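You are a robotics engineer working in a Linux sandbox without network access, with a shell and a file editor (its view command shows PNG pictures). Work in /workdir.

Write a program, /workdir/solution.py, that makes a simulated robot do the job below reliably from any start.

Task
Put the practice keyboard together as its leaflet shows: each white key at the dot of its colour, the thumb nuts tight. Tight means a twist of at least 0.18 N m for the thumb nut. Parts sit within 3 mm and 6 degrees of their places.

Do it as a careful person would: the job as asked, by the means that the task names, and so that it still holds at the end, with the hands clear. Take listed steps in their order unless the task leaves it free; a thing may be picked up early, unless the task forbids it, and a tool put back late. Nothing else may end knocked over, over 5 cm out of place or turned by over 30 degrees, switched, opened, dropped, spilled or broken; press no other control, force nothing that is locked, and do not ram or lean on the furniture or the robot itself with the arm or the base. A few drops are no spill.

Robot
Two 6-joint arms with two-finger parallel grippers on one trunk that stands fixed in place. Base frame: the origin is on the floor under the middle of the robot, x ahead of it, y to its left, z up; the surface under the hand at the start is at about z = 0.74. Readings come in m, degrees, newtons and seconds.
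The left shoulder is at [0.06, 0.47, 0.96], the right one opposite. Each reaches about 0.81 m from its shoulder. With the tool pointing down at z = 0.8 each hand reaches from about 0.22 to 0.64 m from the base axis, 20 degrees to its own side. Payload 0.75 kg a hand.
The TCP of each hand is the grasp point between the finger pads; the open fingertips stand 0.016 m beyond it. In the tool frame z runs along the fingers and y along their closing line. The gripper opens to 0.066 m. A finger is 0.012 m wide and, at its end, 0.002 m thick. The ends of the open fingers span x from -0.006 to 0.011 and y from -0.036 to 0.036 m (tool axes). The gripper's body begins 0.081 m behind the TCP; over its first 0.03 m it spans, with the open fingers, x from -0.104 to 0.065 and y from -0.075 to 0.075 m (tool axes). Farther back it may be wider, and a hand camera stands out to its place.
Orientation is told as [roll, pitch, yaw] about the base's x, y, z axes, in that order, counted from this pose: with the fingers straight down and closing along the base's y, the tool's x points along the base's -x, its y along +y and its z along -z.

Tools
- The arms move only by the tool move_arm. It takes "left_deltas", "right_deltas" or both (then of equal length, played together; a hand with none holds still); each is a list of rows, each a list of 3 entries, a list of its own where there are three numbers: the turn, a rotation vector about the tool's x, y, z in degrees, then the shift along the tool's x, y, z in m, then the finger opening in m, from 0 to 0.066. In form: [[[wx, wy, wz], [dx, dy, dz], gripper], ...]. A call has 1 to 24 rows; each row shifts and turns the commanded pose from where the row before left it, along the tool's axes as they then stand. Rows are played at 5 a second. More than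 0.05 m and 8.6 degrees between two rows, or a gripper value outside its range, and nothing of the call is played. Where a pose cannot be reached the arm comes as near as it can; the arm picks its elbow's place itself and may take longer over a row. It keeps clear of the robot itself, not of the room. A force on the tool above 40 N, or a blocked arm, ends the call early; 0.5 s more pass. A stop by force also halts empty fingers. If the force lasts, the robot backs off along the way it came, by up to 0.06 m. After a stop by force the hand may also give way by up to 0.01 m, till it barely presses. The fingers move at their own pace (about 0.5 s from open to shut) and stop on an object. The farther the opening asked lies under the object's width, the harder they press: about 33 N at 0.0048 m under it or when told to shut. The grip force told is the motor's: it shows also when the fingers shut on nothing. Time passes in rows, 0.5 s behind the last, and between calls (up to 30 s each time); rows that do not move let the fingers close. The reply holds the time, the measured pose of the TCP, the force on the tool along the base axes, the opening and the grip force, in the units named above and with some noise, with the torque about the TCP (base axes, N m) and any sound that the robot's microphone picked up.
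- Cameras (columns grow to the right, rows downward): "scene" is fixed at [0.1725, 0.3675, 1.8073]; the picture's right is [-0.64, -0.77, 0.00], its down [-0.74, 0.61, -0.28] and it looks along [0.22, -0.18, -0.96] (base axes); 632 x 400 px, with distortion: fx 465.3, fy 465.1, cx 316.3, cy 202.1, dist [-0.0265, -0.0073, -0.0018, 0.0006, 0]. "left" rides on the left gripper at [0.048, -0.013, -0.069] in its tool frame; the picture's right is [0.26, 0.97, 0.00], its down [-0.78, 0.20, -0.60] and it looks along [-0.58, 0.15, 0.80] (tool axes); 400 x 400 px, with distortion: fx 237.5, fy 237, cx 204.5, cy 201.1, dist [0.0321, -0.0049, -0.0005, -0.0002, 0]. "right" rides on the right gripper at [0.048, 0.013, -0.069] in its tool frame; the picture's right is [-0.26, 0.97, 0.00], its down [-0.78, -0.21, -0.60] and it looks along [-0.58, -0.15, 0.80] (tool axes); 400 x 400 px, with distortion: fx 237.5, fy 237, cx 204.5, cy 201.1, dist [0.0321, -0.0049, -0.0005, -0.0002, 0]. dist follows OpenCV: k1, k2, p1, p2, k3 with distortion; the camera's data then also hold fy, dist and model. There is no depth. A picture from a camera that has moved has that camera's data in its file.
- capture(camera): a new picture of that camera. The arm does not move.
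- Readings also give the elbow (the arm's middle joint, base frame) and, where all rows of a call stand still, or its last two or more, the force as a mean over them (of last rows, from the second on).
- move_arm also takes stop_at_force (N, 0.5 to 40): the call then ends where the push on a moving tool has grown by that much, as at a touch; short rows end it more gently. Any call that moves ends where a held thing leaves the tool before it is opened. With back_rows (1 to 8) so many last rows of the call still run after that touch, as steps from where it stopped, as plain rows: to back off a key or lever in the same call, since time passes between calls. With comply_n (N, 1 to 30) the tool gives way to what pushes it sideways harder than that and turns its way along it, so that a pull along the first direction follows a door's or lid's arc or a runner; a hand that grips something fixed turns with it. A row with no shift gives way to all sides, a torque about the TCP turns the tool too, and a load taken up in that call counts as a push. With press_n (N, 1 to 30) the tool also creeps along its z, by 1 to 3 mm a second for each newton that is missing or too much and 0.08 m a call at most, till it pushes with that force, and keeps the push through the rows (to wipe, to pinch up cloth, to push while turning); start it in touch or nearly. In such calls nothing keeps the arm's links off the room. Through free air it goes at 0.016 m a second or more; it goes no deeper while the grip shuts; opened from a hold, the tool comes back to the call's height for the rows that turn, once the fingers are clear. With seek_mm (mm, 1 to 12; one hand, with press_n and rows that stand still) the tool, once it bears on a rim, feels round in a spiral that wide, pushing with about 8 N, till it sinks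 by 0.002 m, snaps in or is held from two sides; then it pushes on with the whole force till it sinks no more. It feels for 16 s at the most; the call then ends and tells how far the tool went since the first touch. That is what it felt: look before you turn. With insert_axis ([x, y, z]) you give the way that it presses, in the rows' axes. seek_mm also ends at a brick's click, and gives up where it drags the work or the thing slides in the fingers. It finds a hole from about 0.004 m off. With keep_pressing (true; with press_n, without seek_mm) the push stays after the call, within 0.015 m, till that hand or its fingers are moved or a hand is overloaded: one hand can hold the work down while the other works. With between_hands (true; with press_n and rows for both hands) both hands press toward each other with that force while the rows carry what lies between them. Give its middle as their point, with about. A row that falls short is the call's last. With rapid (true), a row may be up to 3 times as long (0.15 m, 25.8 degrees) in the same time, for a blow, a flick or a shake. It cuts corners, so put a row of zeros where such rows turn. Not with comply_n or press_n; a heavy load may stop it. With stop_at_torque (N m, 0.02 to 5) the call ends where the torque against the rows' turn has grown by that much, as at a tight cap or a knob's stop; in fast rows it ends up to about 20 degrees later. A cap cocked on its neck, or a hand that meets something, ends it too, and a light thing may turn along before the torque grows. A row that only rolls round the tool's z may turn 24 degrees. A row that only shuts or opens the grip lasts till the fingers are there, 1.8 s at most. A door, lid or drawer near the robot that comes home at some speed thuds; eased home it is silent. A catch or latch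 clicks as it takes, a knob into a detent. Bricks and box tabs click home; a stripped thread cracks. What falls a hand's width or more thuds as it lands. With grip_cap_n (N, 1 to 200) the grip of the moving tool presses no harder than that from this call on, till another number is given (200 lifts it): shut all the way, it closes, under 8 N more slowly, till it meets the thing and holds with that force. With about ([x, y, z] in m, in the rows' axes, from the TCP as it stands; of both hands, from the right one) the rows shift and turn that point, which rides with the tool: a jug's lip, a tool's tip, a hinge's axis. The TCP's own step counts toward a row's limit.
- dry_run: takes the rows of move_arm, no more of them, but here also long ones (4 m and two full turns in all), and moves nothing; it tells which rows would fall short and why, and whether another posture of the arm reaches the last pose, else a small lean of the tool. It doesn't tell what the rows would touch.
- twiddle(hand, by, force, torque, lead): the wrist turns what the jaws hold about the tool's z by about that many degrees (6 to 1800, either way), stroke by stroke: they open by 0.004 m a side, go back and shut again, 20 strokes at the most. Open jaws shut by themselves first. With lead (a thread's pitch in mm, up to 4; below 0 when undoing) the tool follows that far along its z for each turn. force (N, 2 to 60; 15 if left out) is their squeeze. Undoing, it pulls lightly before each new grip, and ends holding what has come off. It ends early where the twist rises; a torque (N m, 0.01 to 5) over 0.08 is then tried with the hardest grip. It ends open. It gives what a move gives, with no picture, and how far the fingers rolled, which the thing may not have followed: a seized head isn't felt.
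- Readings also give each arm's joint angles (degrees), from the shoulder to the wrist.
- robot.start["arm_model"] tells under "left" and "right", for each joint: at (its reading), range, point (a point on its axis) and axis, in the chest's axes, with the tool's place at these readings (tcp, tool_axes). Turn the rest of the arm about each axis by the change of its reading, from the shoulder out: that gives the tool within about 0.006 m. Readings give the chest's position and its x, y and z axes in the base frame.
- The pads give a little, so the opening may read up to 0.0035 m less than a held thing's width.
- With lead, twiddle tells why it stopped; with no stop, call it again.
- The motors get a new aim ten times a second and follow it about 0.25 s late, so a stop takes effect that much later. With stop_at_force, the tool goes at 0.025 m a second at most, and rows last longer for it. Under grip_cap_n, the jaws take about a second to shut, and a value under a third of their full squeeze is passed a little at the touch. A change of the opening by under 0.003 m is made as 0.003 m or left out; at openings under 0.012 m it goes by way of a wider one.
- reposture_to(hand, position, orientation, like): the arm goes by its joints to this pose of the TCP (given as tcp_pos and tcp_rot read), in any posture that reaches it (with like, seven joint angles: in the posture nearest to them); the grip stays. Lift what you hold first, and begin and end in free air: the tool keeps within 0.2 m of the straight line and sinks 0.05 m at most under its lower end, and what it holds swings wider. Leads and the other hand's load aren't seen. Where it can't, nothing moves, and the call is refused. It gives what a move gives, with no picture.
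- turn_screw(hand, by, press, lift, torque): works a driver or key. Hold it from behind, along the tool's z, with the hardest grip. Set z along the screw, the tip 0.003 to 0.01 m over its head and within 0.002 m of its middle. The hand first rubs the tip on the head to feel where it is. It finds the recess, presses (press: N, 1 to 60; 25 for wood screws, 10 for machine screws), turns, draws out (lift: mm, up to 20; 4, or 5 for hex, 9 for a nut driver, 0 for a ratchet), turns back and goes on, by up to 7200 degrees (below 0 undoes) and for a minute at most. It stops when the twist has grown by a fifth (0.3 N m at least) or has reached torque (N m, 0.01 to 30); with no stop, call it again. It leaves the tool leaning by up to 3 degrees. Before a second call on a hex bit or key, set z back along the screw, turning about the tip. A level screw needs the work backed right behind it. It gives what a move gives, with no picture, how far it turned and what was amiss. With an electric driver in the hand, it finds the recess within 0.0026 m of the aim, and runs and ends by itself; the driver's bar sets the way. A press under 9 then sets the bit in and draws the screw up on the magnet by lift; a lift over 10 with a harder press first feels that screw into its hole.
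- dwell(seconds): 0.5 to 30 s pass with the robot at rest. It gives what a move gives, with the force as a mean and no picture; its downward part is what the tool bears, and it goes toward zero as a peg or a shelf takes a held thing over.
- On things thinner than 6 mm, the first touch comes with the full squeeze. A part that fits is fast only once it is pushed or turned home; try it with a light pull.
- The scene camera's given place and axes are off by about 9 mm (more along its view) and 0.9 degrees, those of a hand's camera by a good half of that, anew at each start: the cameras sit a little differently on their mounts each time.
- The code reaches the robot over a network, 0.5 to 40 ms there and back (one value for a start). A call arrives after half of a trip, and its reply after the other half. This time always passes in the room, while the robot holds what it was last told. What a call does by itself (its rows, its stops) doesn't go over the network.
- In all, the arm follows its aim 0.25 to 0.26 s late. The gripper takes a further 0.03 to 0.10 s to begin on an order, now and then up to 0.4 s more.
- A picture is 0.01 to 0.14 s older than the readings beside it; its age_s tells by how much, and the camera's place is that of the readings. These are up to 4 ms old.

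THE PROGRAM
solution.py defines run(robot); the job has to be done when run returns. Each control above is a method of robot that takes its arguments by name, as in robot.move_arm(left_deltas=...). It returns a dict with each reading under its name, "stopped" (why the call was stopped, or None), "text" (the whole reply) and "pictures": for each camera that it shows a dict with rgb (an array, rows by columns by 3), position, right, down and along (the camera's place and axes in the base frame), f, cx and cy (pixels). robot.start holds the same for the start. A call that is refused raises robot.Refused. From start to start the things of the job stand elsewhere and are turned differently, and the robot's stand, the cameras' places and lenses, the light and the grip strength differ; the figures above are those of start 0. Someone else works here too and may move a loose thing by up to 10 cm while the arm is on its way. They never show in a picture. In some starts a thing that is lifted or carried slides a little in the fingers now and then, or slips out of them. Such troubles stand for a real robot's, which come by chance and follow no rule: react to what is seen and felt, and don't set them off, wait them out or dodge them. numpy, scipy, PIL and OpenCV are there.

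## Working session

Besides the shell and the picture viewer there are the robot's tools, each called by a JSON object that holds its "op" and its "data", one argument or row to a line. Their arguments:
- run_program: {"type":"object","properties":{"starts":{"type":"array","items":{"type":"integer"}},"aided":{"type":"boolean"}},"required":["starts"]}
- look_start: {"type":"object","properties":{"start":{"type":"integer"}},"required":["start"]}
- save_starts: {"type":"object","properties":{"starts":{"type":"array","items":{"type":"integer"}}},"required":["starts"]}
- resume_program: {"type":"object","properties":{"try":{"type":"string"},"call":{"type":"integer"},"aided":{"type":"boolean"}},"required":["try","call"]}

Start 0 reads:
clock: 0.0
left_tcp_pos: [0.344, 0.2378, 1.0108]
left_tcp_rot: [0.4, 0.4, -0.1]
left_ft_force: [-0.4, 0.3, 1.0]
left_wrist_torque: [-0.01, 0.03, -0.01]
left_grip_width: 0.0659
left_gripper_force: 0.0
left_joint angles: [39.3, 2.4, 0.0, 96.5, 0.0, 81.6, 39.1]
left_elbow: [0.116, 0.424, 1.2568]
right_tcp_pos: [0.2862, -0.0478, 1.0409]
right_tcp_rot: [-0.7, 0.4, 0.1]
right_ft_force: [0.3, -0.2, 0.2]
right_wrist_torque: [0.04, 0.01, -0.01]
right_grip_width: 0.0659
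right_gripper_force: 0.1
right_joint angles: [61.8, 25.8, 0.0, 57.3, 0.0, 97.8, 61.7]
right_elbow: [0.147, -0.3077, 1.204]
chest position: [0.0001, -0.0, 0.96]
chest axes: [[1.0, -0.0002, 0.0], [0.0002, 1.0, 0.0], [0.0, 0.0, 1.0]]
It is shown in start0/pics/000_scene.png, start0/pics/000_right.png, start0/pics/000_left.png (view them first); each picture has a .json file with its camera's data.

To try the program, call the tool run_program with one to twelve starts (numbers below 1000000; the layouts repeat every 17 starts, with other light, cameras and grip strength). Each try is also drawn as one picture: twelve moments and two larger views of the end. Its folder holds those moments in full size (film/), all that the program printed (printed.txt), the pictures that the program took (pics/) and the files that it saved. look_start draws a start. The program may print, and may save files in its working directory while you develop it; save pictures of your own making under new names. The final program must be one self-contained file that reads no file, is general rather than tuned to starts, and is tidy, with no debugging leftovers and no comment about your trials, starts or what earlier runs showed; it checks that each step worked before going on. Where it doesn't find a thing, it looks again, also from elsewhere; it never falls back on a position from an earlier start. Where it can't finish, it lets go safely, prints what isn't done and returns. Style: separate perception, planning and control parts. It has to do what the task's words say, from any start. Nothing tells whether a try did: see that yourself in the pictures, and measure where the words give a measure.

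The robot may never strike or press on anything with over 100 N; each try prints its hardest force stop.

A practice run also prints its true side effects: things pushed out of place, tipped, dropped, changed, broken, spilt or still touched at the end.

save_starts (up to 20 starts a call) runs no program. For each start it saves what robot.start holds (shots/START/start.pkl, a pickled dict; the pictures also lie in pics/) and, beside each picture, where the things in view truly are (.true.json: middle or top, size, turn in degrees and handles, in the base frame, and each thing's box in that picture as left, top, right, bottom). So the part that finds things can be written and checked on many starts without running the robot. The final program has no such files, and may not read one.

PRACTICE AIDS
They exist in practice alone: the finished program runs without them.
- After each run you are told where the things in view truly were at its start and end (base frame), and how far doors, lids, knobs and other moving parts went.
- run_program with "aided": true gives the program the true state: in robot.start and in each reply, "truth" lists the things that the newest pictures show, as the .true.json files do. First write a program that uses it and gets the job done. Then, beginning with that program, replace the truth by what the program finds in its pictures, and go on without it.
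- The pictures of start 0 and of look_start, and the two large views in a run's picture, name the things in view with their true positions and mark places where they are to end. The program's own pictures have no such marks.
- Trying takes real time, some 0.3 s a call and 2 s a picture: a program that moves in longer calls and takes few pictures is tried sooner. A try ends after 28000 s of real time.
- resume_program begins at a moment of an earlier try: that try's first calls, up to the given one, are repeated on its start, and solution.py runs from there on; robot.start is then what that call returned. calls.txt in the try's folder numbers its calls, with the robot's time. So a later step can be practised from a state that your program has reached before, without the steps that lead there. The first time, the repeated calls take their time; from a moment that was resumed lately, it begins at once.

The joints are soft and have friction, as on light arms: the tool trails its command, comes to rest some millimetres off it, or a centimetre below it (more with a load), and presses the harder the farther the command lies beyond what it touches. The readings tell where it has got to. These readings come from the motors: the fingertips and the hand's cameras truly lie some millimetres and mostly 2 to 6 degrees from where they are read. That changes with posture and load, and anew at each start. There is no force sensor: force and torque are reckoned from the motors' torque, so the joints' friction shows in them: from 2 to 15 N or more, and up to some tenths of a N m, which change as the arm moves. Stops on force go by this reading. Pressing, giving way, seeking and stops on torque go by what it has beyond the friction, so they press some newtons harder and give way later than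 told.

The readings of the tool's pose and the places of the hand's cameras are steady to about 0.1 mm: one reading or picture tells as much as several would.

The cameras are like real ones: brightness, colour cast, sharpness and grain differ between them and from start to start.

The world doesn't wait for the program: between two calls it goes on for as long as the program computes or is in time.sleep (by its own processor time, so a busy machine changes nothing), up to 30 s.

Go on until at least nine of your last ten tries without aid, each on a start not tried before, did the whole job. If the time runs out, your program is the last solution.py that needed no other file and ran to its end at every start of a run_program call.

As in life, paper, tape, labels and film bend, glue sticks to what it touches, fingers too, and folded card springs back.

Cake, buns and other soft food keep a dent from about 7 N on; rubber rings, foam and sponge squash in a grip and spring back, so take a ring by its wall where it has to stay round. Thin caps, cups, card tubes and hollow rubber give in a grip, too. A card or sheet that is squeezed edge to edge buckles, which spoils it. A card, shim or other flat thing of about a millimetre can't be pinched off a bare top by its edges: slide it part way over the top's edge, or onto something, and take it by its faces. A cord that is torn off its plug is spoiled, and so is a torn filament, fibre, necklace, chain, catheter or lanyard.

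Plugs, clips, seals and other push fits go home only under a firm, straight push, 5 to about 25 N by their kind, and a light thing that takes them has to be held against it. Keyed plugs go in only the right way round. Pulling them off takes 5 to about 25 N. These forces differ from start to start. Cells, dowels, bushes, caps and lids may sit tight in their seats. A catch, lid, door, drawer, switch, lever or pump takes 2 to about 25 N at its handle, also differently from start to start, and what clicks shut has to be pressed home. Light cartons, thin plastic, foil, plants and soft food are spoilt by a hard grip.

```bash
cd /workdir && ls -laR . | head -50 && cat start0/pics/*.json && nproc && free -g && python3 -c "import cv2, numpy, scipy; print(cv2.__version__, numpy.__version__, scipy.__version__)"
```

```text
.:
total 16
drwxr-xr-x  4 agent agent 4096 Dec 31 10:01 .
drwxr-xr-x 22 root  root  4096 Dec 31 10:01 ..
drwxr-xr-x  2 agent agent 4096 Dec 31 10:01 pics
drwxr-xr-x  3 agent agent 4096 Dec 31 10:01 start0

./pics:
total 8
drwxr-xr-x 2 agent agent 4096 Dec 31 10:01 .
drwxr-xr-x 4 agent agent 4096 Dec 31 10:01 ..

./start0:
total 12
drwxr-xr-x 3 agent agent 4096 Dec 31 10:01 .
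drwxr-xr-x 4 agent agent 4096 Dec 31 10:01 ..
drwxr-xr-x 2 agent agent 4096 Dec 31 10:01 pics

./start0/pics:
total 944
drwxr-xr-x 2 agent agent   4096 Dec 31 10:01 .
drwxr-xr-x 3 agent agent   4096 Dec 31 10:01 ..
-rw-r--r-- 1 agent agent    276 Jan  1  1970 000_left.json
-rw-r--r-- 1 agent agent 262400 Jan  1  1970 000_left.png
-rw-r--r-- 1 agent agent    281 Jan  1  1970 000_right.json
-rw-r--r-- 1 agent agent 215300 Jan  1  1970 000_right.png
-rw-r--r-- 1 agent agent    279 Jan  1  1970 000_scene.json
-rw-r--r-- 1 agent agent 459792 Jan  1  1970 000_scene.png
{"position": [0.296, 0.2253, 1.0812], "right": [-0.2548, 0.9669, 0.0084], "down": [0.7806, 0.2005, 0.592], "along": [0.5708, 0.1574, -0.8059], "f": 237.5, "cx": 204.5, "cy": 201.1, "fy": 237.0, "dist": [0.0321, -0.0049, -0.0005, -0.0002, 0], "model": "radial", "age_s": 0.027}{"position": [0.2385, -0.0345, 1.1106], "right": [0.2533, 0.9673, -0.0141], "down": [0.7804, -0.1958, 0.5938], "along": [0.5716, -0.1614, -0.8045], "f": 237.5, "cx": 204.5, "cy": 201.1, "fy": 237.0, "dist": [0.0321, -0.0049, -0.0005, -0.0002, 0], "model": "radial", "age_s": 0.035}{"position": [0.1725, 0.3675, 1.8073], "right": [-0.6386, -0.7696, 0.0], "down": [-0.7382, 0.6125, -0.2827], "along": [0.2175, -0.1805, -0.9592], "f": 465.3, "cx": 316.3, "cy": 202.1, "fy": 465.1, "dist": [-0.0265, -0.0073, -0.0018, 0.0006, 0], "model": "radial", "age_s": 0.083}2
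               total        used        free      shared  buff/cache   available
Mem:               3           0           3           0           0           3
Swap:              0           0           0
4.12.0 2.3.5 1.16.1
```

View /workdir/start0/pics/000_scene.png

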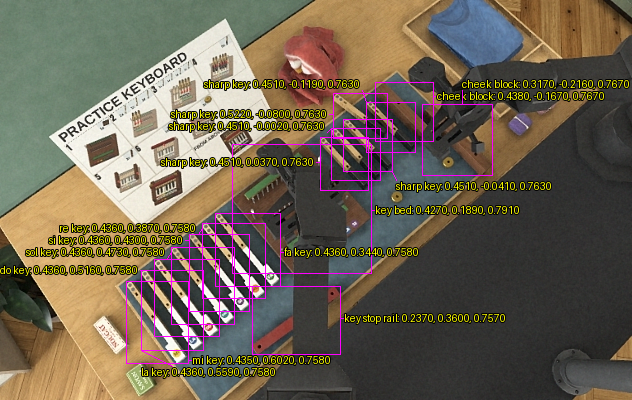

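View /workdir/start0/pics/000_right.png

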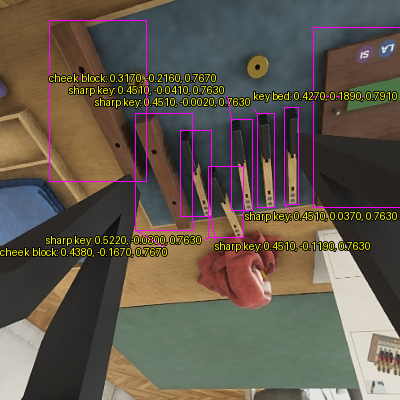

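View /workdir/start0/pics/000_left.png

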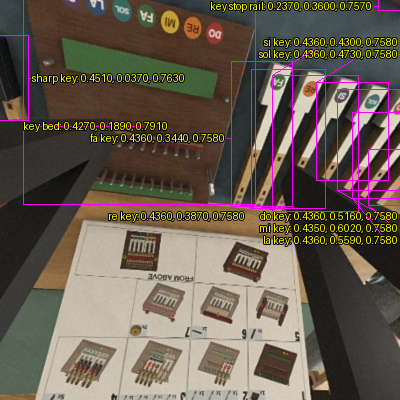

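{"op": "save_starts", "data": {
  "starts": [0,1,2,3,4,5,6,7,8,9,10,11,12,13,14,15,16]
}}

```text
shots/0: start.pkl, pics/000_scene.true.json, pics/000_right.true.json, pics/000_left.true.json
shots/1: start.pkl, pics/000_scene.true.json, pics/000_right.true.json, pics/000_left.true.json
shots/2: start.pkl, pics/000_scene.true.json, pics/000_right.true.json, pics/000_left.true.json
shots/3: start.pkl, pics/000_scene.true.json, pics/000_right.true.json, pics/000_left.true.json
shots/4: start.pkl, pics/000_scene.true.json, pics/000_right.true.json, pics/000_left.true.json
shots/5: start.pkl, pics/000_scene.true.json, pics/000_right.true.json, pics/000_left.true.json
shots/6: start.pkl, pics/000_scene.true.json, pics/000_right.true.json, pics/000_left.true.json
shots/7: start.pkl, pics/000_scene.true.json, pics/000_right.true.json, pics/000_left.true.json
shots/8: start.pkl, pics/000_scene.true.json, pics/000_right.true.json, pics/000_left.true.json
shots/9: start.pkl, pics/000_scene.true.json, pics/000_right.true.json, pics/000_left.true.json
shots/10: start.pkl, pics/000_scene.true.json, pics/000_right.true.json, pics/000_left.true.json
shots/11: start.pkl, pics/000_scene.true.json, pics/000_right.true.json, pics/000_left.true.json
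shots/12: start.pkl, pics/000_scene.true.json, pics/000_right.true.json, pics/000_left.true.json
shots/13: start.pkl, pics/000_scene.true.json, pics/000_right.true.json, pics/000_left.true.json
shots/14: start.pkl, pics/000_scene.true.json, pics/000_right.true.json, pics/000_left.true.json
shots/15: start.pkl, pics/000_scene.true.json, pics/000_right.true.json, pics/000_left.true.json
shots/16: start.pkl, pics/000_scene.true.json, pics/000_right.true.json, pics/000_left.true.json
```

```bash
cd /workdir && ls -la . shots shots/0 shots/0/* | head -70
```

```text
-rw-r--r--  1 agent agent 1723373 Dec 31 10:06 shots/0/start.pkl

.:
total 20
drwxr-xr-x  5 agent agent 4096 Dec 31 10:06 .
drwxr-xr-x 22 root  root  4096 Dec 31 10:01 ..
drwxr-xr-x  2 agent agent 4096 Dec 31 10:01 pics
drwxr-xr-x 19 agent agent 4096 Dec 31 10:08 shots
drwxr-xr-x  3 agent agent 4096 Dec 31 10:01 start0

shots:
total 76
drwxr-xr-x 19 agent agent 4096 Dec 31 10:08 .
drwxr-xr-x  5 agent agent 4096 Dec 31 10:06 ..
drwxr-xr-x  3 agent agent 4096 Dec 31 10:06 0
drwxr-xr-x  3 agent agent 4096 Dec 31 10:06 1
drwxr-xr-x  3 agent agent 4096 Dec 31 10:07 10
drwxr-xr-x  3 agent agent 4096 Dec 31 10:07 11
drwxr-xr-x  3 agent agent 4096 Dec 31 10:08 12
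drwxr-xr-x  3 agent agent 4096 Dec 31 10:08 13
drwxr-xr-x  3 agent agent 4096 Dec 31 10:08 14
drwxr-xr-x  3 agent agent 4096 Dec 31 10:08 15
drwxr-xr-x  3 agent agent 4096 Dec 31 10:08 16
drwxr-xr-x  3 agent agent 4096 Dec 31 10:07 2
drwxr-xr-x  3 agent agent 4096 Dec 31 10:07 3
drwxr-xr-x  3 agent agent 4096 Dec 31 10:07 4
drwxr-xr-x  3 agent agent 4096 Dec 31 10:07 5
drwxr-xr-x  3 agent agent 4096 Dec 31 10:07 6
drwxr-xr-x  3 agent agent 4096 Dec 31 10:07 7
drwxr-xr-x  3 agent agent 4096 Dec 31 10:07 8
drwxr-xr-x  3 agent agent 4096 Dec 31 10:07 9

shots/0:
total 1696
drwxr-xr-x  3 agent agent    4096 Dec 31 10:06 .
drwxr-xr-x 19 agent agent    4096 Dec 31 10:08 ..
drwxr-xr-x  2 agent agent    4096 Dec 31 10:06 pics
-rw-r--r--  1 agent agent 1723373 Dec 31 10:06 start.pkl

shots/0/pics:
total 944
drwxr-xr-x 2 agent agent   4096 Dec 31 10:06 .
drwxr-xr-x 3 agent agent   4096 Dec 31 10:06 ..
-rw-r--r-- 1 agent agent    276 Jan  1  1970 000_left.json
-rw-r--r-- 1 agent agent 258953 Jan  1  1970 000_left.png
-rw-r--r-- 1 agent agent   2556 Jan  1  1970 000_left.true.json
-rw-r--r-- 1 agent agent    281 Jan  1  1970 000_right.json
-rw-r--r-- 1 agent agent 211955 Jan  1  1970 000_right.png
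-rw-r--r-- 1 agent agent   2507 Jan  1  1970 000_right.true.json
-rw-r--r-- 1 agent agent    279 Jan  1  1970 000_scene.json
-rw-r--r-- 1 agent agent 457158 Jan  1  1970 000_scene.png
-rw-r--r-- 1 agent agent   2740 Jan  1  1970 000_scene.true.json
```

```bash
cd /workdir && cat shots/0/pics/000_scene.true.json; echo; python3 -c "
import pickle
d=pickle.load(open('shots/0/start.pkl','rb'))
for k,v in d.items():
    if k=='pictures':
        for c,p in v.items(): print(c,{a:(b if a!='rgb' else b.shape) for a,b in p.items()})
    else: print(k,':',v)
"; pip list 2>/dev/null; which gcc g++ cc
```

```text
{"time_s": 0.0, "things": [{"name": "key bed", "centre": [0.427, 0.189, 0.791], "size": [0.224, 0.244, 0.085], "yaw": -90.0, "tilt": 0, "foot_top_z": [0.749, 0.834], "box": [232, 144, 371, 273]}, {"name": "do key", "centre": [0.436, 0.516, 0.758], "size": [0.022, 0.21, 0.018], "yaw": -90.0, "tilt": 0, "foot_top_z": [0.749, 0.767], "box": [154, 259, 219, 336]}, {"name": "re key", "centre": [0.436, 0.387, 0.758], "size": [0.022, 0.21, 0.018], "yaw": -90.0, "tilt": 0, "foot_top_z": [0.749, 0.767], "box": [202, 223, 265, 298]}, {"name": "mi key", "centre": [0.435, 0.602, 0.758], "size": [0.022, 0.21, 0.018], "yaw": -90.0, "tilt": 0, "foot_top_z": [0.749, 0.767], "box": [126, 281, 188, 363]}, {"name": "fa key", "centre": [0.436, 0.344, 0.758], "size": [0.022, 0.21, 0.018], "yaw": -90.0, "tilt": 0, "foot_top_z": [0.749, 0.767], "box": [215, 213, 280, 286]}, {"name": "sol key", "centre": [0.436, 0.473, 0.758], "size": [0.022, 0.21, 0.018], "yaw": -90.0, "tilt": 0, "foot_top_z": [0.749, 0.767], "box": [171, 247, 234, 324]}, {"name": "la key", "centre": [0.436, 0.559, 0.758], "size": [0.022, 0.21, 0.018], "yaw": -90.0, "tilt": 0, "foot_top_z": [0.749, 0.767], "box": [141, 270, 203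, 350]}, {"name": "si key", "centre": [0.436, 0.43, 0.758], "size": [0.022, 0.21, 0.018], "yaw": -90.0, "tilt": 0, "foot_top_z": [0.749, 0.767], "box": [189, 234, 249, 311]}, {"name": "sharp key", "centre": [0.451, 0.037, 0.763], "size": [0.012, 0.164, 0.029], "yaw": -90.0, "tilt": 0, "foot_top_z": [0.749, 0.778], "box": [320, 137, 368, 190]}, {"name": "sharp key", "centre": [0.451, -0.002, 0.763], "size": [0.012, 0.164, 0.029], "yaw": -90.0, "tilt": 0, "foot_top_z": [0.749, 0.778], "box": [331, 128, 380, 180]}, {"name": "sharp key", "centre": [0.451, -0.041, 0.763], "size": [0.012, 0.164, 0.029], "yaw": -90.0, "tilt": 0, "foot_top_z": [0.749, 0.778], "box": [343, 119, 392, 171]}, {"name": "sharp key", "centre": [0.522, -0.08, 0.763], "size": [0.012, 0.164, 0.029], "yaw": -81.0, "tilt": 0, "foot_top_z": [0.749, 0.778], "box": [333, 93, 387, 138]}, {"name": "sharp key", "centre": [0.451, -0.119, 0.763], "size": [0.012, 0.164, 0.029], "yaw": -90.0, "tilt": 0, "foot_top_z": [0.749, 0.778], "box": [366, 102, 415, 152]}, {"name": "cheek block", "centre": [0.438, -0.167, 0.767], "size": [0.025, 0.21, 0.036], "yaw": -90.0, "tilt": 0, "foot_top_z": [0.749, 0.785], "box": [375, 82, 433, 141]}, {"name": "cheek block", "centre": [0.317, -0.216, 0.767], "size": [0.025, 0.21, 0.036], "yaw": -90.0, "tilt": 0, "foot_top_z": [0.749, 0.785], "box": [422, 104, 492, 175]}, {"name": "key stop rail", "centre": [0.237, 0.36, 0.757], "size": [0.222, 0.024, 0.016], "yaw": 86.0, "tilt": 0, "foot_top_z": [0.749, 0.765], "box": [252, 286, 340, 354]}]}
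stopped : None
text : clock: 0.0
left_tcp_pos: [0.344, 0.2378, 1.0108]
left_tcp_rot: [0.4, 0.4, -0.1]
left_ft_force: [-0.4, 0.3, 1.0]
left_wrist_torque: [-0.01, 0.03, -0.01]
left_grip_width: 0.0659
left_gripper_force: 0.0
left_joint angles: [39.3, 2.4, 0.0, 96.5, 0.0, 81.6, 39.1]
left_elbow: [0.116, 0.424, 1.2568]
right_tcp_pos: [0.2862, -0.0478, 1.0409]
right_tcp_rot: [-0.7, 0.4, 0.1]
right_ft_force: [0.3, -0.2, 0.2]
right_wrist_torque: [0.04, 0.01, -0.01]
right_grip_width: 0.0659
right_gripper_force: 0.1
right_joint angles: [61.8, 25.8, 0.0, 57.3, 0.0, 97.8, 61.7]
right_elbow: [0.147, -0.3077, 1.204]
chest position: [0.0001, -0.0, 0.96]
chest axes: [[1.0, -0.0002, 0.0], [0.0002, 1.0, 0.0], [0.0, 0.0, 1.0]]
clock : 0.0
left_tcp_pos : [0.344, 0.2378, 1.0108]
left_tcp_rot : [0.4, 0.4, -0.1]
left_ft_force : [-0.4, 0.3, 1.0]
left_wrist_torque : [-0.01, 0.03, -0.01]
left_grip_width : 0.0659
left_gripper_force : 0.0
left_joint angles : [39.3, 2.4, 0.0, 96.5, 0.0, 81.6, 39.1]
left_elbow : [0.116, 0.424, 1.2568]
right_tcp_pos : [0.2862, -0.0478, 1.0409]
right_tcp_rot : [-0.7, 0.4, 0.1]
right_ft_force : [0.3, -0.2, 0.2]
right_wrist_torque : [0.04, 0.01, -0.01]
right_grip_width : 0.0659
right_gripper_force : 0.1
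right_joint angles : [61.8, 25.8, 0.0, 57.3, 0.0, 97.8, 61.7]
right_elbow : [0.147, -0.3077, 1.204]
chest position : [0.0001, -0.0, 0.96]
chest axes : [[1.0, -0.0002, 0.0], [0.0002, 1.0, 0.0], [0.0, 0.0, 1.0]]
scene {'position': array([0.1725, 0.3675, 1.8073]), 'right': array([-0.6386, -0.7696,  0.    ]), 'down': array([-0.7382,  0.6125, -0.2827]), 'along': array([ 0.2175, -0.1805, -0.9592]), 'f': 465.3, 'cx': 316.3, 'cy': 202.1, 'fy': 465.1, 'dist': array([-0.0265, -0.0073, -0.0018,  0.0006,  0.    ]), 'model': 'radial', 'age_s': 0.083, 'rgb': (400, 632, 3)}
right {'position': array([ 0.2385, -0.0345,  1.1106]), 'right': array([ 0.2533,  0.9673, -0.0141]), 'down': array([ 0.7804, -0.1958,  0.5938]), 'along': array([ 0.5716, -0.1614, -0.8045]), 'f': 237.5, 'cx': 204.5, 'cy': 201.1, 'fy': 237.0, 'dist': array([ 0.0321, -0.0049, -0.0005, -0.0002,  0.    ]), 'model': 'radial', 'age_s': 0.035, 'rgb': (400, 400, 3)}
left {'position': array([0.296 , 0.2253, 1.0812]), 'right': array([-0.2548,  0.9669,  0.0084]), 'down': array([0.7806, 0.2005, 0.592 ]), 'along': array([ 0.5708,  0.1574, -0.8059]), 'f': 237.5, 'cx': 204.5, 'cy': 201.1, 'fy': 237.0, 'dist': array([ 0.0321, -0.0049, -0.0005, -0.0002,  0.    ]), 'model': 'radial', 'age_s': 0.027, 'rgb': (400, 400, 3)}
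arm_model : {'left': {'at': [39.27, 2.44, 0.0, 96.51, -0.02, 81.62, 39.09], 'range': [[-175.0, 175.0], [-104.0, 70.0], [0.0, 0.0], [2.0, 178.0], [-175.0, 175.0], [-105.0, 126.0], [-175.0, 175.0]], 'point': [[0.06, 0.47, -0.048], [0.06, 0.47, 0.0], [0.06, 0.47, 0.0], [0.116, 0.4243, 0.2972], [0.2689, 0.2992, 0.2661], [0.3454, 0.2367, 0.2505], [0.3446, 0.2374, 0.1457]], 'axis': [[0.0, 0.0, -1.0], [0.633, 0.7742, 0.0], [0.0, 0.0, 0.0], [0.633, 0.7742, 0.0], [-0.7647, 0.6253, 0.1557], [0.633, 0.7741, 0.0004], [0.0075, -0.0067, 1.0]], 'slides': [False, False, False, False, False, False, False], 'tcp': [0.3439, 0.238, 0.0508], 'tool_axes': [[-1.0, 0.0024, 0.0067], [0.0024, 1.0, 0.0067], [-0.0067, 0.0067, -1.0]]}, 'right': {'at': [61.83, 25.78, 0.0, 57.28, 0.01, 97.77, 61.71], 'range': [[-175.0, 175.0], [-104.0, 70.0], [0.0, 0.0], [2.0, 178.0], [-175.0, 175.0], [-105.0, 126.0], [-175.0, 175.0]], 'point': [[0.06, -0.47, -0.0481], [0.06, -0.47, 0.0], [0.06, -0.47, 0.0], [0.1469, -0.3077, 0.2443], [0.2406, -0.1327, 0.2684], [0.2875, -0.0452, 0.2805], [0.2867, -0.0465, 0.1758]], 'axis': [[0.0, 0.0, 1.0], [-0.8816, 0.472, 0.0], [0.0, 0.0, 0.0], [-0.8816, 0.472, 0.0], [0.4686, 0.8751, 0.1208], [-0.8816, 0.472, 0.0001], [-0.0069, -0.0126, -0.9999]], 'slides': [False, False, False, False, False, False, False], 'tcp': [0.2862, -0.0477, 0.0808], 'tool_axes': [[-1.0, -0.0014, 0.0061], [-0.0015, 0.9999, -0.0126], [-0.0061, -0.0126, -0.9999]]}}which: no gcc in (/usr/local/sbin:/usr/local/bin:/usr/sbin:/usr/bin:/sbin:/bin)
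which: no g++ in (/usr/local/sbin:/usr/local/bin:/usr/sbin:/usr/bin:/sbin:/bin)
which: no cc in (/usr/local/sbin:/usr/local/bin:/usr/sbin:/usr/bin:/sbin:/bin)
```

```bash
cd /workdir && python3 -c "
import cv2,numpy as np
ims=[cv2.imread(f'shots/{i}/pics/000_scene.png') for i in range(17)]
for i,im in enumerate(ims): cv2.putText(im,str(i),(5,25),0,0.9,(0,255,255),2)
cv2.imwrite('pics/m0.png',np.vstack([np.hstack(ims[r*3:r*3+3]) for r in range(3)]))
ims.append(ims[0]*0)
cv2.imwrite('pics/m1.png',np.vstack([np.hstack(ims[9+r*3:9+r*3+3]) for r in range(3)]))
"
```

```text
(no output)
```

View /workdir/pics/m0.png

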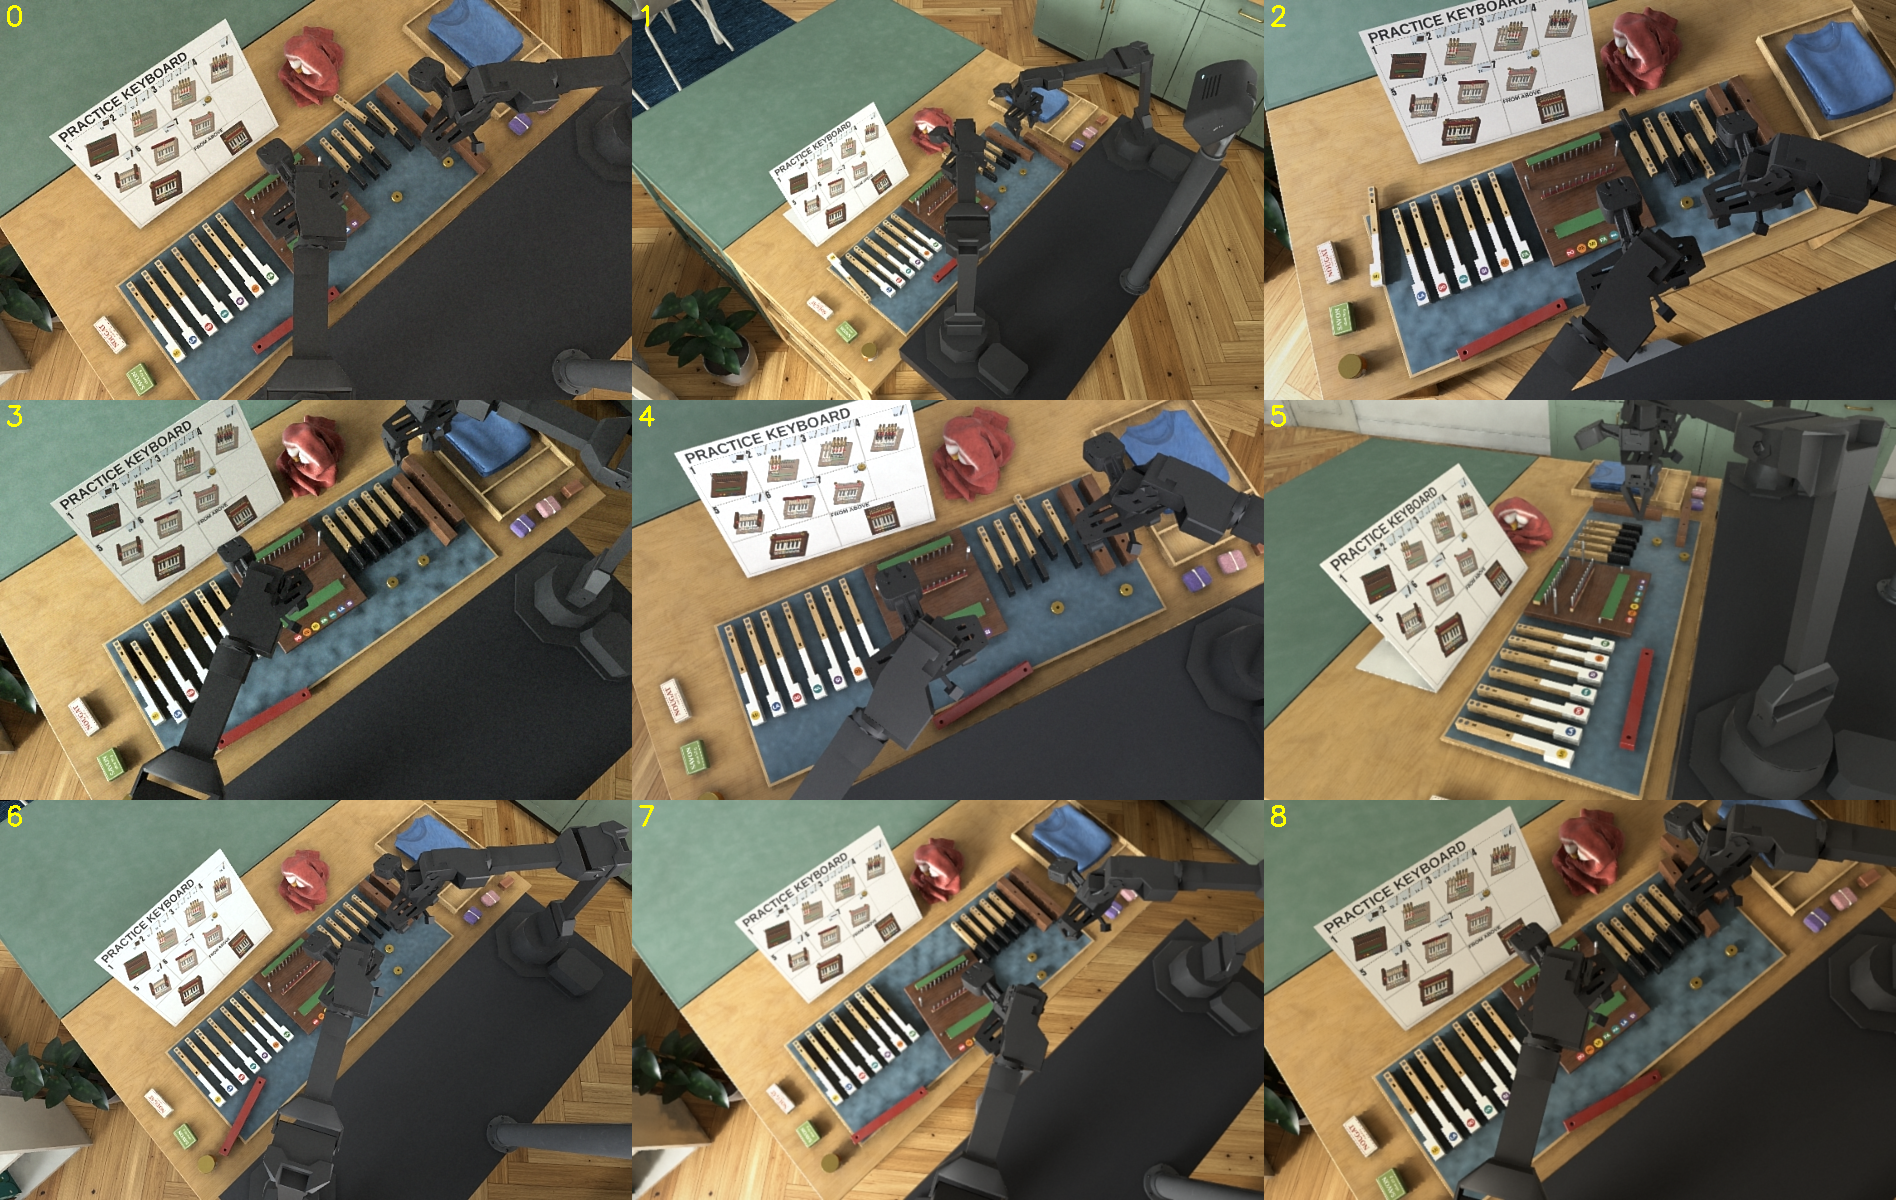

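View /workdir/pics/m1.png

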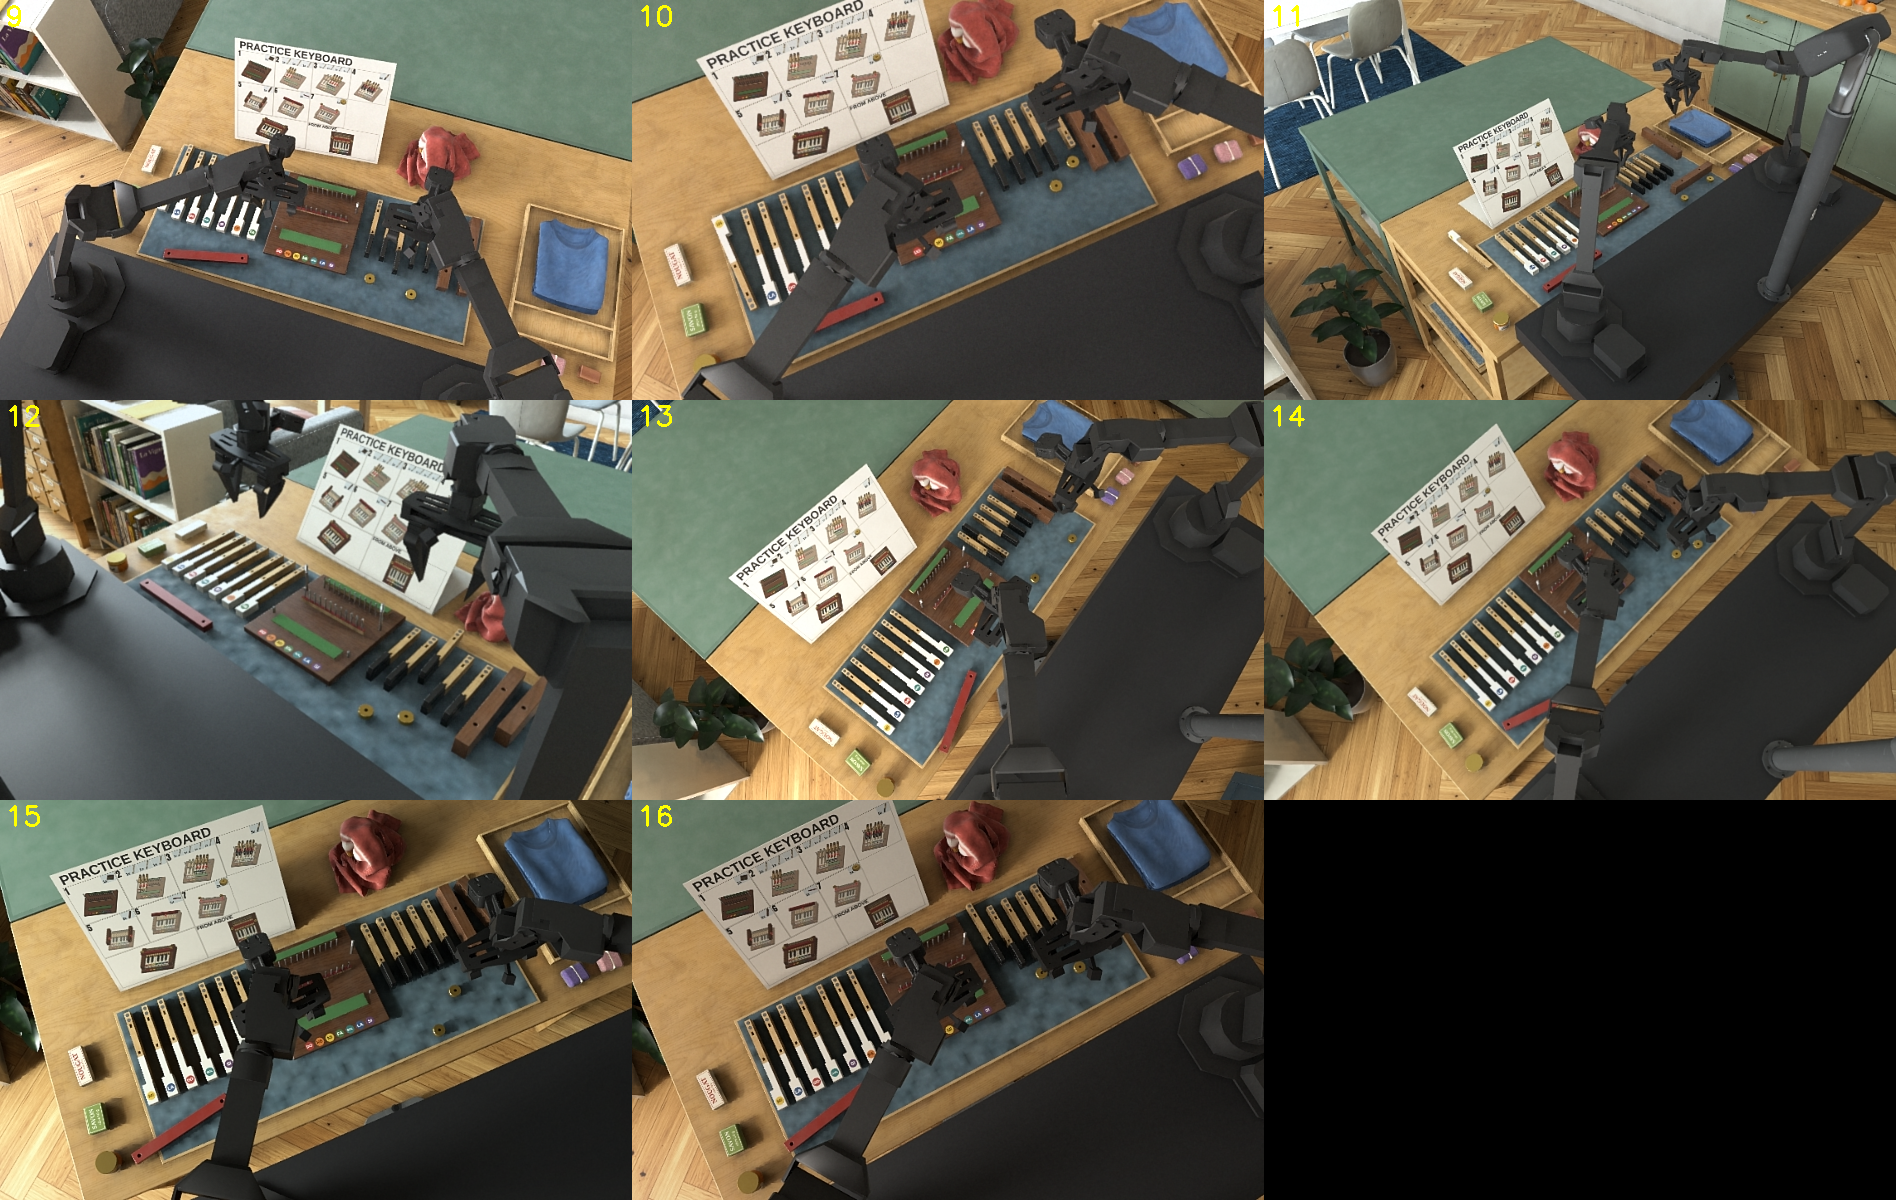

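```bash
cd /workdir
python3 -c "
import json,pickle
for i in range(17):
    T={}
    for c in ['scene','left','right']:
        for t in json.load(open(f'shots/{i}/pics/000_{c}.true.json'))['things']:
            T[(t['name'],tuple(t['centre']))]=t
    d=pickle.load(open(f'shots/{i}/start.pkl','rb'))
    print('==',i,d['left_tcp_pos'],d['right_tcp_pos'],d['chest position'],d['pictures']['scene']['position'],d['pictures']['scene']['f'],d['pictures']['left']['f'],d['pictures']['left']['rgb'].shape)
    print('; '.join(f\"{t['name'].split()[0][:5]} {t['centre'][0]*1000:.0f},{t['centre'][1]*1000:.0f} {t['yaw']:.0f}\"+(f\" t{t['tilt']}\" if t['tilt'] else '')+(f\" z{t['foot_top_z'][0]}\" if t['foot_top_z'][0]!=0.749 else '') for t in T.values()))
"
```

```text
== 0 [0.344, 0.2378, 1.0108] [0.2862, -0.0478, 1.0409] [0.0001, -0.0, 0.96] [0.1725 0.3675 1.8073] 465.3 237.5 (400, 400, 3)
key 427,189 -90; do 436,516 -90; re 436,387 -90; mi 435,602 -90; fa 436,344 -90; sol 436,473 -90; la 436,559 -90; si 436,430 -90; sharp 451,37 -90; sharp 451,-2 -90; sharp 451,-41 -90; sharp 522,-80 -81; sharp 451,-119 -90; cheek 438,-167 -90; cheek 317,-216 -90; key 237,360 86
== 1 [0.3085, 0.1744, 1.0698] [0.3261, -0.1368, 0.9974] [-0.0001, 0.0, 0.9601] [-0.2798  0.9273  2.2238] 524.7 237.5 (400, 400, 3)
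key 430,100 -90; do 440,427 -90; re 440,298 -90; mi 480,516 84; fa 440,255 -90; sol 440,384 -90; la 440,470 -90; si 440,341 -90; sharp 515,-52 -97; sharp 453,-91 -90; sharp 489,-133 84; sharp 453,-169 -90; sharp 453,-208 -90; cheek 440,-256 -90; cheek 311,-320 -94; key 265,239 -94
== 2 [0.2749, 0.0938, 1.0714] [0.333, -0.12, 0.9971] [0.0002, -0.0001, 0.96] [0.1746 0.2013 1.7983] 524.7 237.5 (400, 400, 3)
key 531,68 -88; do 530,395 -88; re 535,266 -88; mi 596,496 -99; fa 536,223 -88; sol 532,352 -88; la 529,438 -88; si 533,309 -88; sharp 599,-85 93; sharp 560,-123 -88; sharp 562,-162 -88; sharp 553,-192 95; sharp 564,-240 -88; cheek 553,-288 -88; cheek 555,-341 -88; key 320,289 -84
== 3 [0.3467, 0.0711, 0.9892] [0.4582, -0.3338, 1.0158] [0.0001, 0.0001, 0.9599] [0.127  0.1429 1.771 ] 466.6 237.5 (400, 400, 3)
key 448,-48 -92; do 468,279 -92; re 464,150 -92; mi 470,365 -92; fa 463,107 -92; sol 466,236 -92; la 446,327 -90; si 465,193 -92; sharp 467,-200 -92; sharp 466,-239 -92; sharp 465,-278 -92; sharp 463,-317 -92; sharp 462,-356 -92; cheek 421,-407 90; cheek 446,-457 -92; key 245,185 -97
== 4 [0.2799, 0.0778, 1.0853] [0.3566, -0.2862, 1.0217] [0.0001, -0.0, 0.96] [0.1917 0.0991 1.8068] 524.7 237.5 (400, 400, 3)
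key 443,-10 -92; do 463,317 -92; re 459,188 -92; mi 465,403 -92; fa 458,145 -92; sol 461,274 -92; la 464,360 -92; si 460,231 -92; sharp 462,-163 -92; sharp 461,-202 -92; sharp 460,-241 -92; sharp 496,-275 -87; sharp 458,-318 -92; cheek 443,-366 -92; cheek 442,-419 -92; key 224,-14 96 t18 z0.74
== 5 [0.3192, 0.1531, 1.0347] [0.3225, -0.147, 1.0305] [-0.0001, 0.0, 0.9599] [0.199  0.8516 1.3955] 430.8 237.5 (400, 400, 3)
key 430,100 -90; do 440,427 -90; re 440,298 -90; mi 440,513 -90; fa 440,255 -90; sol 440,384 -90; la 440,470 -90; si 440,341 -90; sharp 453,-52 -90; sharp 453,-91 -90; sharp 453,-130 -90; sharp 453,-169 -90; sharp 453,-208 -90; cheek 265,-279 2; cheek 440,-309 -90; key 262,352 93
== 6 [0.2779, 0.0824, 1.0611] [0.3186, -0.1548, 1.0314] [-0.0, 0.0, 0.9601] [0.1458 0.3182 1.8265] 381.1 237.5 (400, 400, 3)
key 449,56 -89; do 455,383 -89; re 457,254 -89; mi 454,469 -89; fa 457,211 -89; sol 455,340 -89; la 454,426 -89; si 456,297 -89; sharp 474,-96 -89; sharp 475,-135 -89; sharp 475,-174 -89; sharp 476,-213 -89; sharp 476,-252 -89; cheek 464,-300 -89; cheek 465,-353 -89; key 288,446 110
== 7 [0.2805, 0.0728, 1.056] [0.3458, -0.2356, 1.0228] [-0.0, -0.0, 0.9602] [0.2282 0.2781 1.8038] 395.2 237.5 (400, 400, 3)
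key 446,18 -99; do 561,348 -92; re 557,219 -92; mi 563,434 -92; fa 556,176 -92; sol 560,305 -92; la 562,391 -92; si 558,262 -92; sharp 560,-132 -92; sharp 559,-171 -92; sharp 558,-209 -92; sharp 557,-248 -92; sharp 556,-287 -92; cheek 541,-335 -92; cheek 540,-388 -92; key 349,361 82
== 8 [0.3407, 0.0984, 1.0443] [0.3635, -0.2069, 1.0459] [-0.0001, -0.0, 0.9599] [0.142  0.2296 1.8141] 514.1 237.5 (400, 400, 3)
key 437,25 -90; do 445,352 -90; re 446,223 -90; mi 444,438 -90; fa 446,180 -90; sol 445,309 -90; la 445,395 -90; si 446,266 -90; sharp 461,-127 -90; sharp 452,-161 -89; sharp 462,-205 -90; sharp 462,-244 -90; sharp 463,-283 -90; cheek 470,-330 82; cheek 519,-392 90; key 218,97 -99 t16 z0.74
== 9 [0.3492, 0.0583, 1.0112] [0.3295, -0.258, 1.0816] [-0.0, -0.0, 0.9599] [-0.0517 -0.1775  2.0933] 524.7 237.5 (400, 400, 3)
key 428,-13 -88; do 429,314 -88; re 433,185 -88; mi 441,402 -89; fa 434,142 -88; sol 431,271 -88; la 428,357 -88; si 432,228 -88; sharp 456,-164 -88; sharp 457,-203 -88; sharp 433,-242 -86; sharp 459,-281 -88; sharp 460,-320 -88; cheek 448,-369 -88; cheek 450,-422 -88; key 250,235 103
== 10 [0.2765, 0.0871, 1.0655] [0.3593, -0.2134, 1.0574] [0.0001, -0.0001, 0.9601] [0.1133 0.109  1.8078] 524.7 237.5 (400, 400, 3)
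key 415,13 -90; do 425,340 -90; re 425,211 -90; mi 432,429 95; fa 425,168 -90; sol 425,297 -90; la 425,383 -90; si 425,254 -90; sharp 438,-139 -90; sharp 438,-178 -90; sharp 438,-217 -90; sharp 438,-256 -90; sharp 470,-308 92; cheek 425,-343 -90; cheek 425,-396 -90; key 250,293 -90
== 11 [0.3409, 0.0962, 0.9971] [0.355, -0.2211, 1.0769] [-0.0, -0.0001, 0.9601] [-0.5577  1.0151  1.9673] 524.7 237.5 (400, 400, 3)
key 435,44 -90; do 442,371 -90; re 443,242 -90; mi 559,509 -91 t90 z0.74; fa 444,199 -90; sol 443,328 -90; la 442,414 -90; si 443,285 -90; sharp 459,-108 -90; sharp 459,-147 -90; sharp 459,-186 -90; sharp 460,-225 -90; sharp 460,-264 -90; cheek 311,-293 180; cheek 536,-376 -95; key 268,322 -90
== 12 [0.3275, 0.135, 1.0343] [0.3482, -0.2318, 1.0407] [0.0001, 0.0, 0.9601] [-0.1801 -0.4833  1.4371] 524.7 237.5 (400, 400, 3)
key 421,36 -90; do 429,363 -90; re 430,234 -90; mi 429,449 -90; fa 431,191 -90; sol 430,320 -90; la 429,406 -90; si 430,277 -90; sharp 445,-116 -90; sharp 446,-155 -90; sharp 501,-186 -86; sharp 446,-233 -90; sharp 446,-272 -90; cheek 434,-320 -90; cheek 498,-366 87; key 255,315 -90
== 13 [0.3282, 0.1326, 0.995] [0.3701, -0.1949, 1.0314] [0.0, -0.0001, 0.96] [0.2994 0.3525 1.7839] 374.4 237.5 (400, 400, 3)
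key 486,70 -89; do 490,397 -89; re 492,268 -89; mi 488,483 -89; fa 493,225 -89; sol 490,354 -89; la 489,440 -89; si 491,311 -89; sharp 512,-81 -89; sharp 517,-109 91; sharp 513,-159 -89; sharp 514,-198 -89; sharp 515,-237 -89; cheek 503,-286 -89; cheek 504,-339 -89; key 280,332 107
== 14 [0.3469, 0.0702, 0.9867] [0.3097, -0.172, 1.0577] [-0.0001, -0.0001, 0.9598] [0.1231 0.3445 2.136 ] 520.4 237.5 (400, 400, 3)
key 490,12 -88; do 489,339 -88; re 493,210 -88; mi 486,425 -88; fa 495,167 -88; sol 490,296 -88; la 487,382 -88; si 492,253 -88; sharp 518,-140 -88; sharp 520,-179 -88; sharp 471,-215 -88; sharp 522,-256 -88; sharp 524,-295 -88; cheek 512,-344 -88; cheek 514,-397 -88; key 292,326 72
== 15 [0.3761, 0.2634, 1.0054] [0.3375, -0.1051, 0.9963] [0.0001, -0.0002, 0.96] [0.1464 0.2973 1.8411] 524.7 237.5 (400, 400, 3)
key 483,158 -90; do 491,485 -90; re 492,356 -90; mi 491,571 -90; fa 492,313 -90; sol 492,442 -90; la 491,528 -90; si 492,399 -90; sharp 507,6 -90; sharp 507,-33 -90; sharp 507,-72 -90; sharp 508,-111 -90; sharp 508,-150 -90; cheek 495,-198 -90; cheek 497,-264 -79; key 317,534 101
== 16 [0.3491, 0.0605, 1.0059] [0.3097, -0.1713, 1.071] [-0.0003, -0.0, 0.9601] [0.1884 0.1188 1.8234] 490.3 237.5 (400, 400, 3)
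key 452,5 -91; do 467,332 -91; re 465,203 -91; mi 468,418 -91; fa 464,160 -91; sol 466,289 -91; la 467,375 -91; si 465,246 -91; sharp 499,-148 -90; sharp 472,-186 -91; sharp 471,-225 -91; sharp 470,-264 -91; sharp 470,-303 -91; cheek 456,-351 -91; cheek 455,-404 -91; key 305,338 100
```

{"op": "look_start", "data": {
  "start": 2
}}

```text
clock: 0.0
left_tcp_pos: [0.2749, 0.0938, 1.0714]
left_tcp_rot: [0.6, 0.3, 0.0]
left_ft_force: [-0.4, -0.7, -0.4]
left_wrist_torque: [0.01, 0.01, -0.03]
left_grip_width: 0.0661
left_gripper_force: 0.0
left_joint angles: [60.3, 15.7, 0.0, 67.0, 0.0, 98.0, 60.2]
left_elbow: [0.1289, 0.3502, 1.2331]
right_tcp_pos: [0.333, -0.12, 0.9971]
right_tcp_rot: [-0.6, 0.5, 0.1]
right_ft_force: [-0.3, 0.0, 0.5]
right_wrist_torque: [0.02, 0.01, -0.02]
right_grip_width: 0.0661
right_gripper_force: 0.0
right_joint angles: [52.0, 17.7, 0.0, 78.2, 0.1, 84.8, 51.9]
right_elbow: [0.1509, -0.3527, 1.2281]
chest position: [0.0002, -0.0001, 0.96]
chest axes: [[1.0, 0.0, 0.0], [0.0, 1.0, 0.0], [0.0, 0.0, 1.0]]
pictures: runs/002_start2/pics/000_scene.png, runs/002_start2/pics/000_right.png, runs/002_start2/pics/000_left.png
```

```bash
cd /workdir && python3 -c "
import cv2,numpy as np
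a=cv2.imread('runs/002_start2/pics/000_scene.png')
cv2.imwrite('pics/a.png',cv2.resize(a,None,fx=2.5,fy=2.5,interpolation=cv2.INTER_CUBIC))
ims=[cv2.imread(f'shots/{i}/pics/000_left.png') for i in (0,3,11,14)]
cv2.imwrite('pics/b.png',cv2.resize(np.vstack([np.hstack([x[::-1,::-1] for x in ims[:2]]),np.hstack([x[::-1,::-1] for x in ims[2:]])]),None,fx=2,fy=2,interpolation=cv2.INTER_CUBIC))
"
```

```text
(no output)
```

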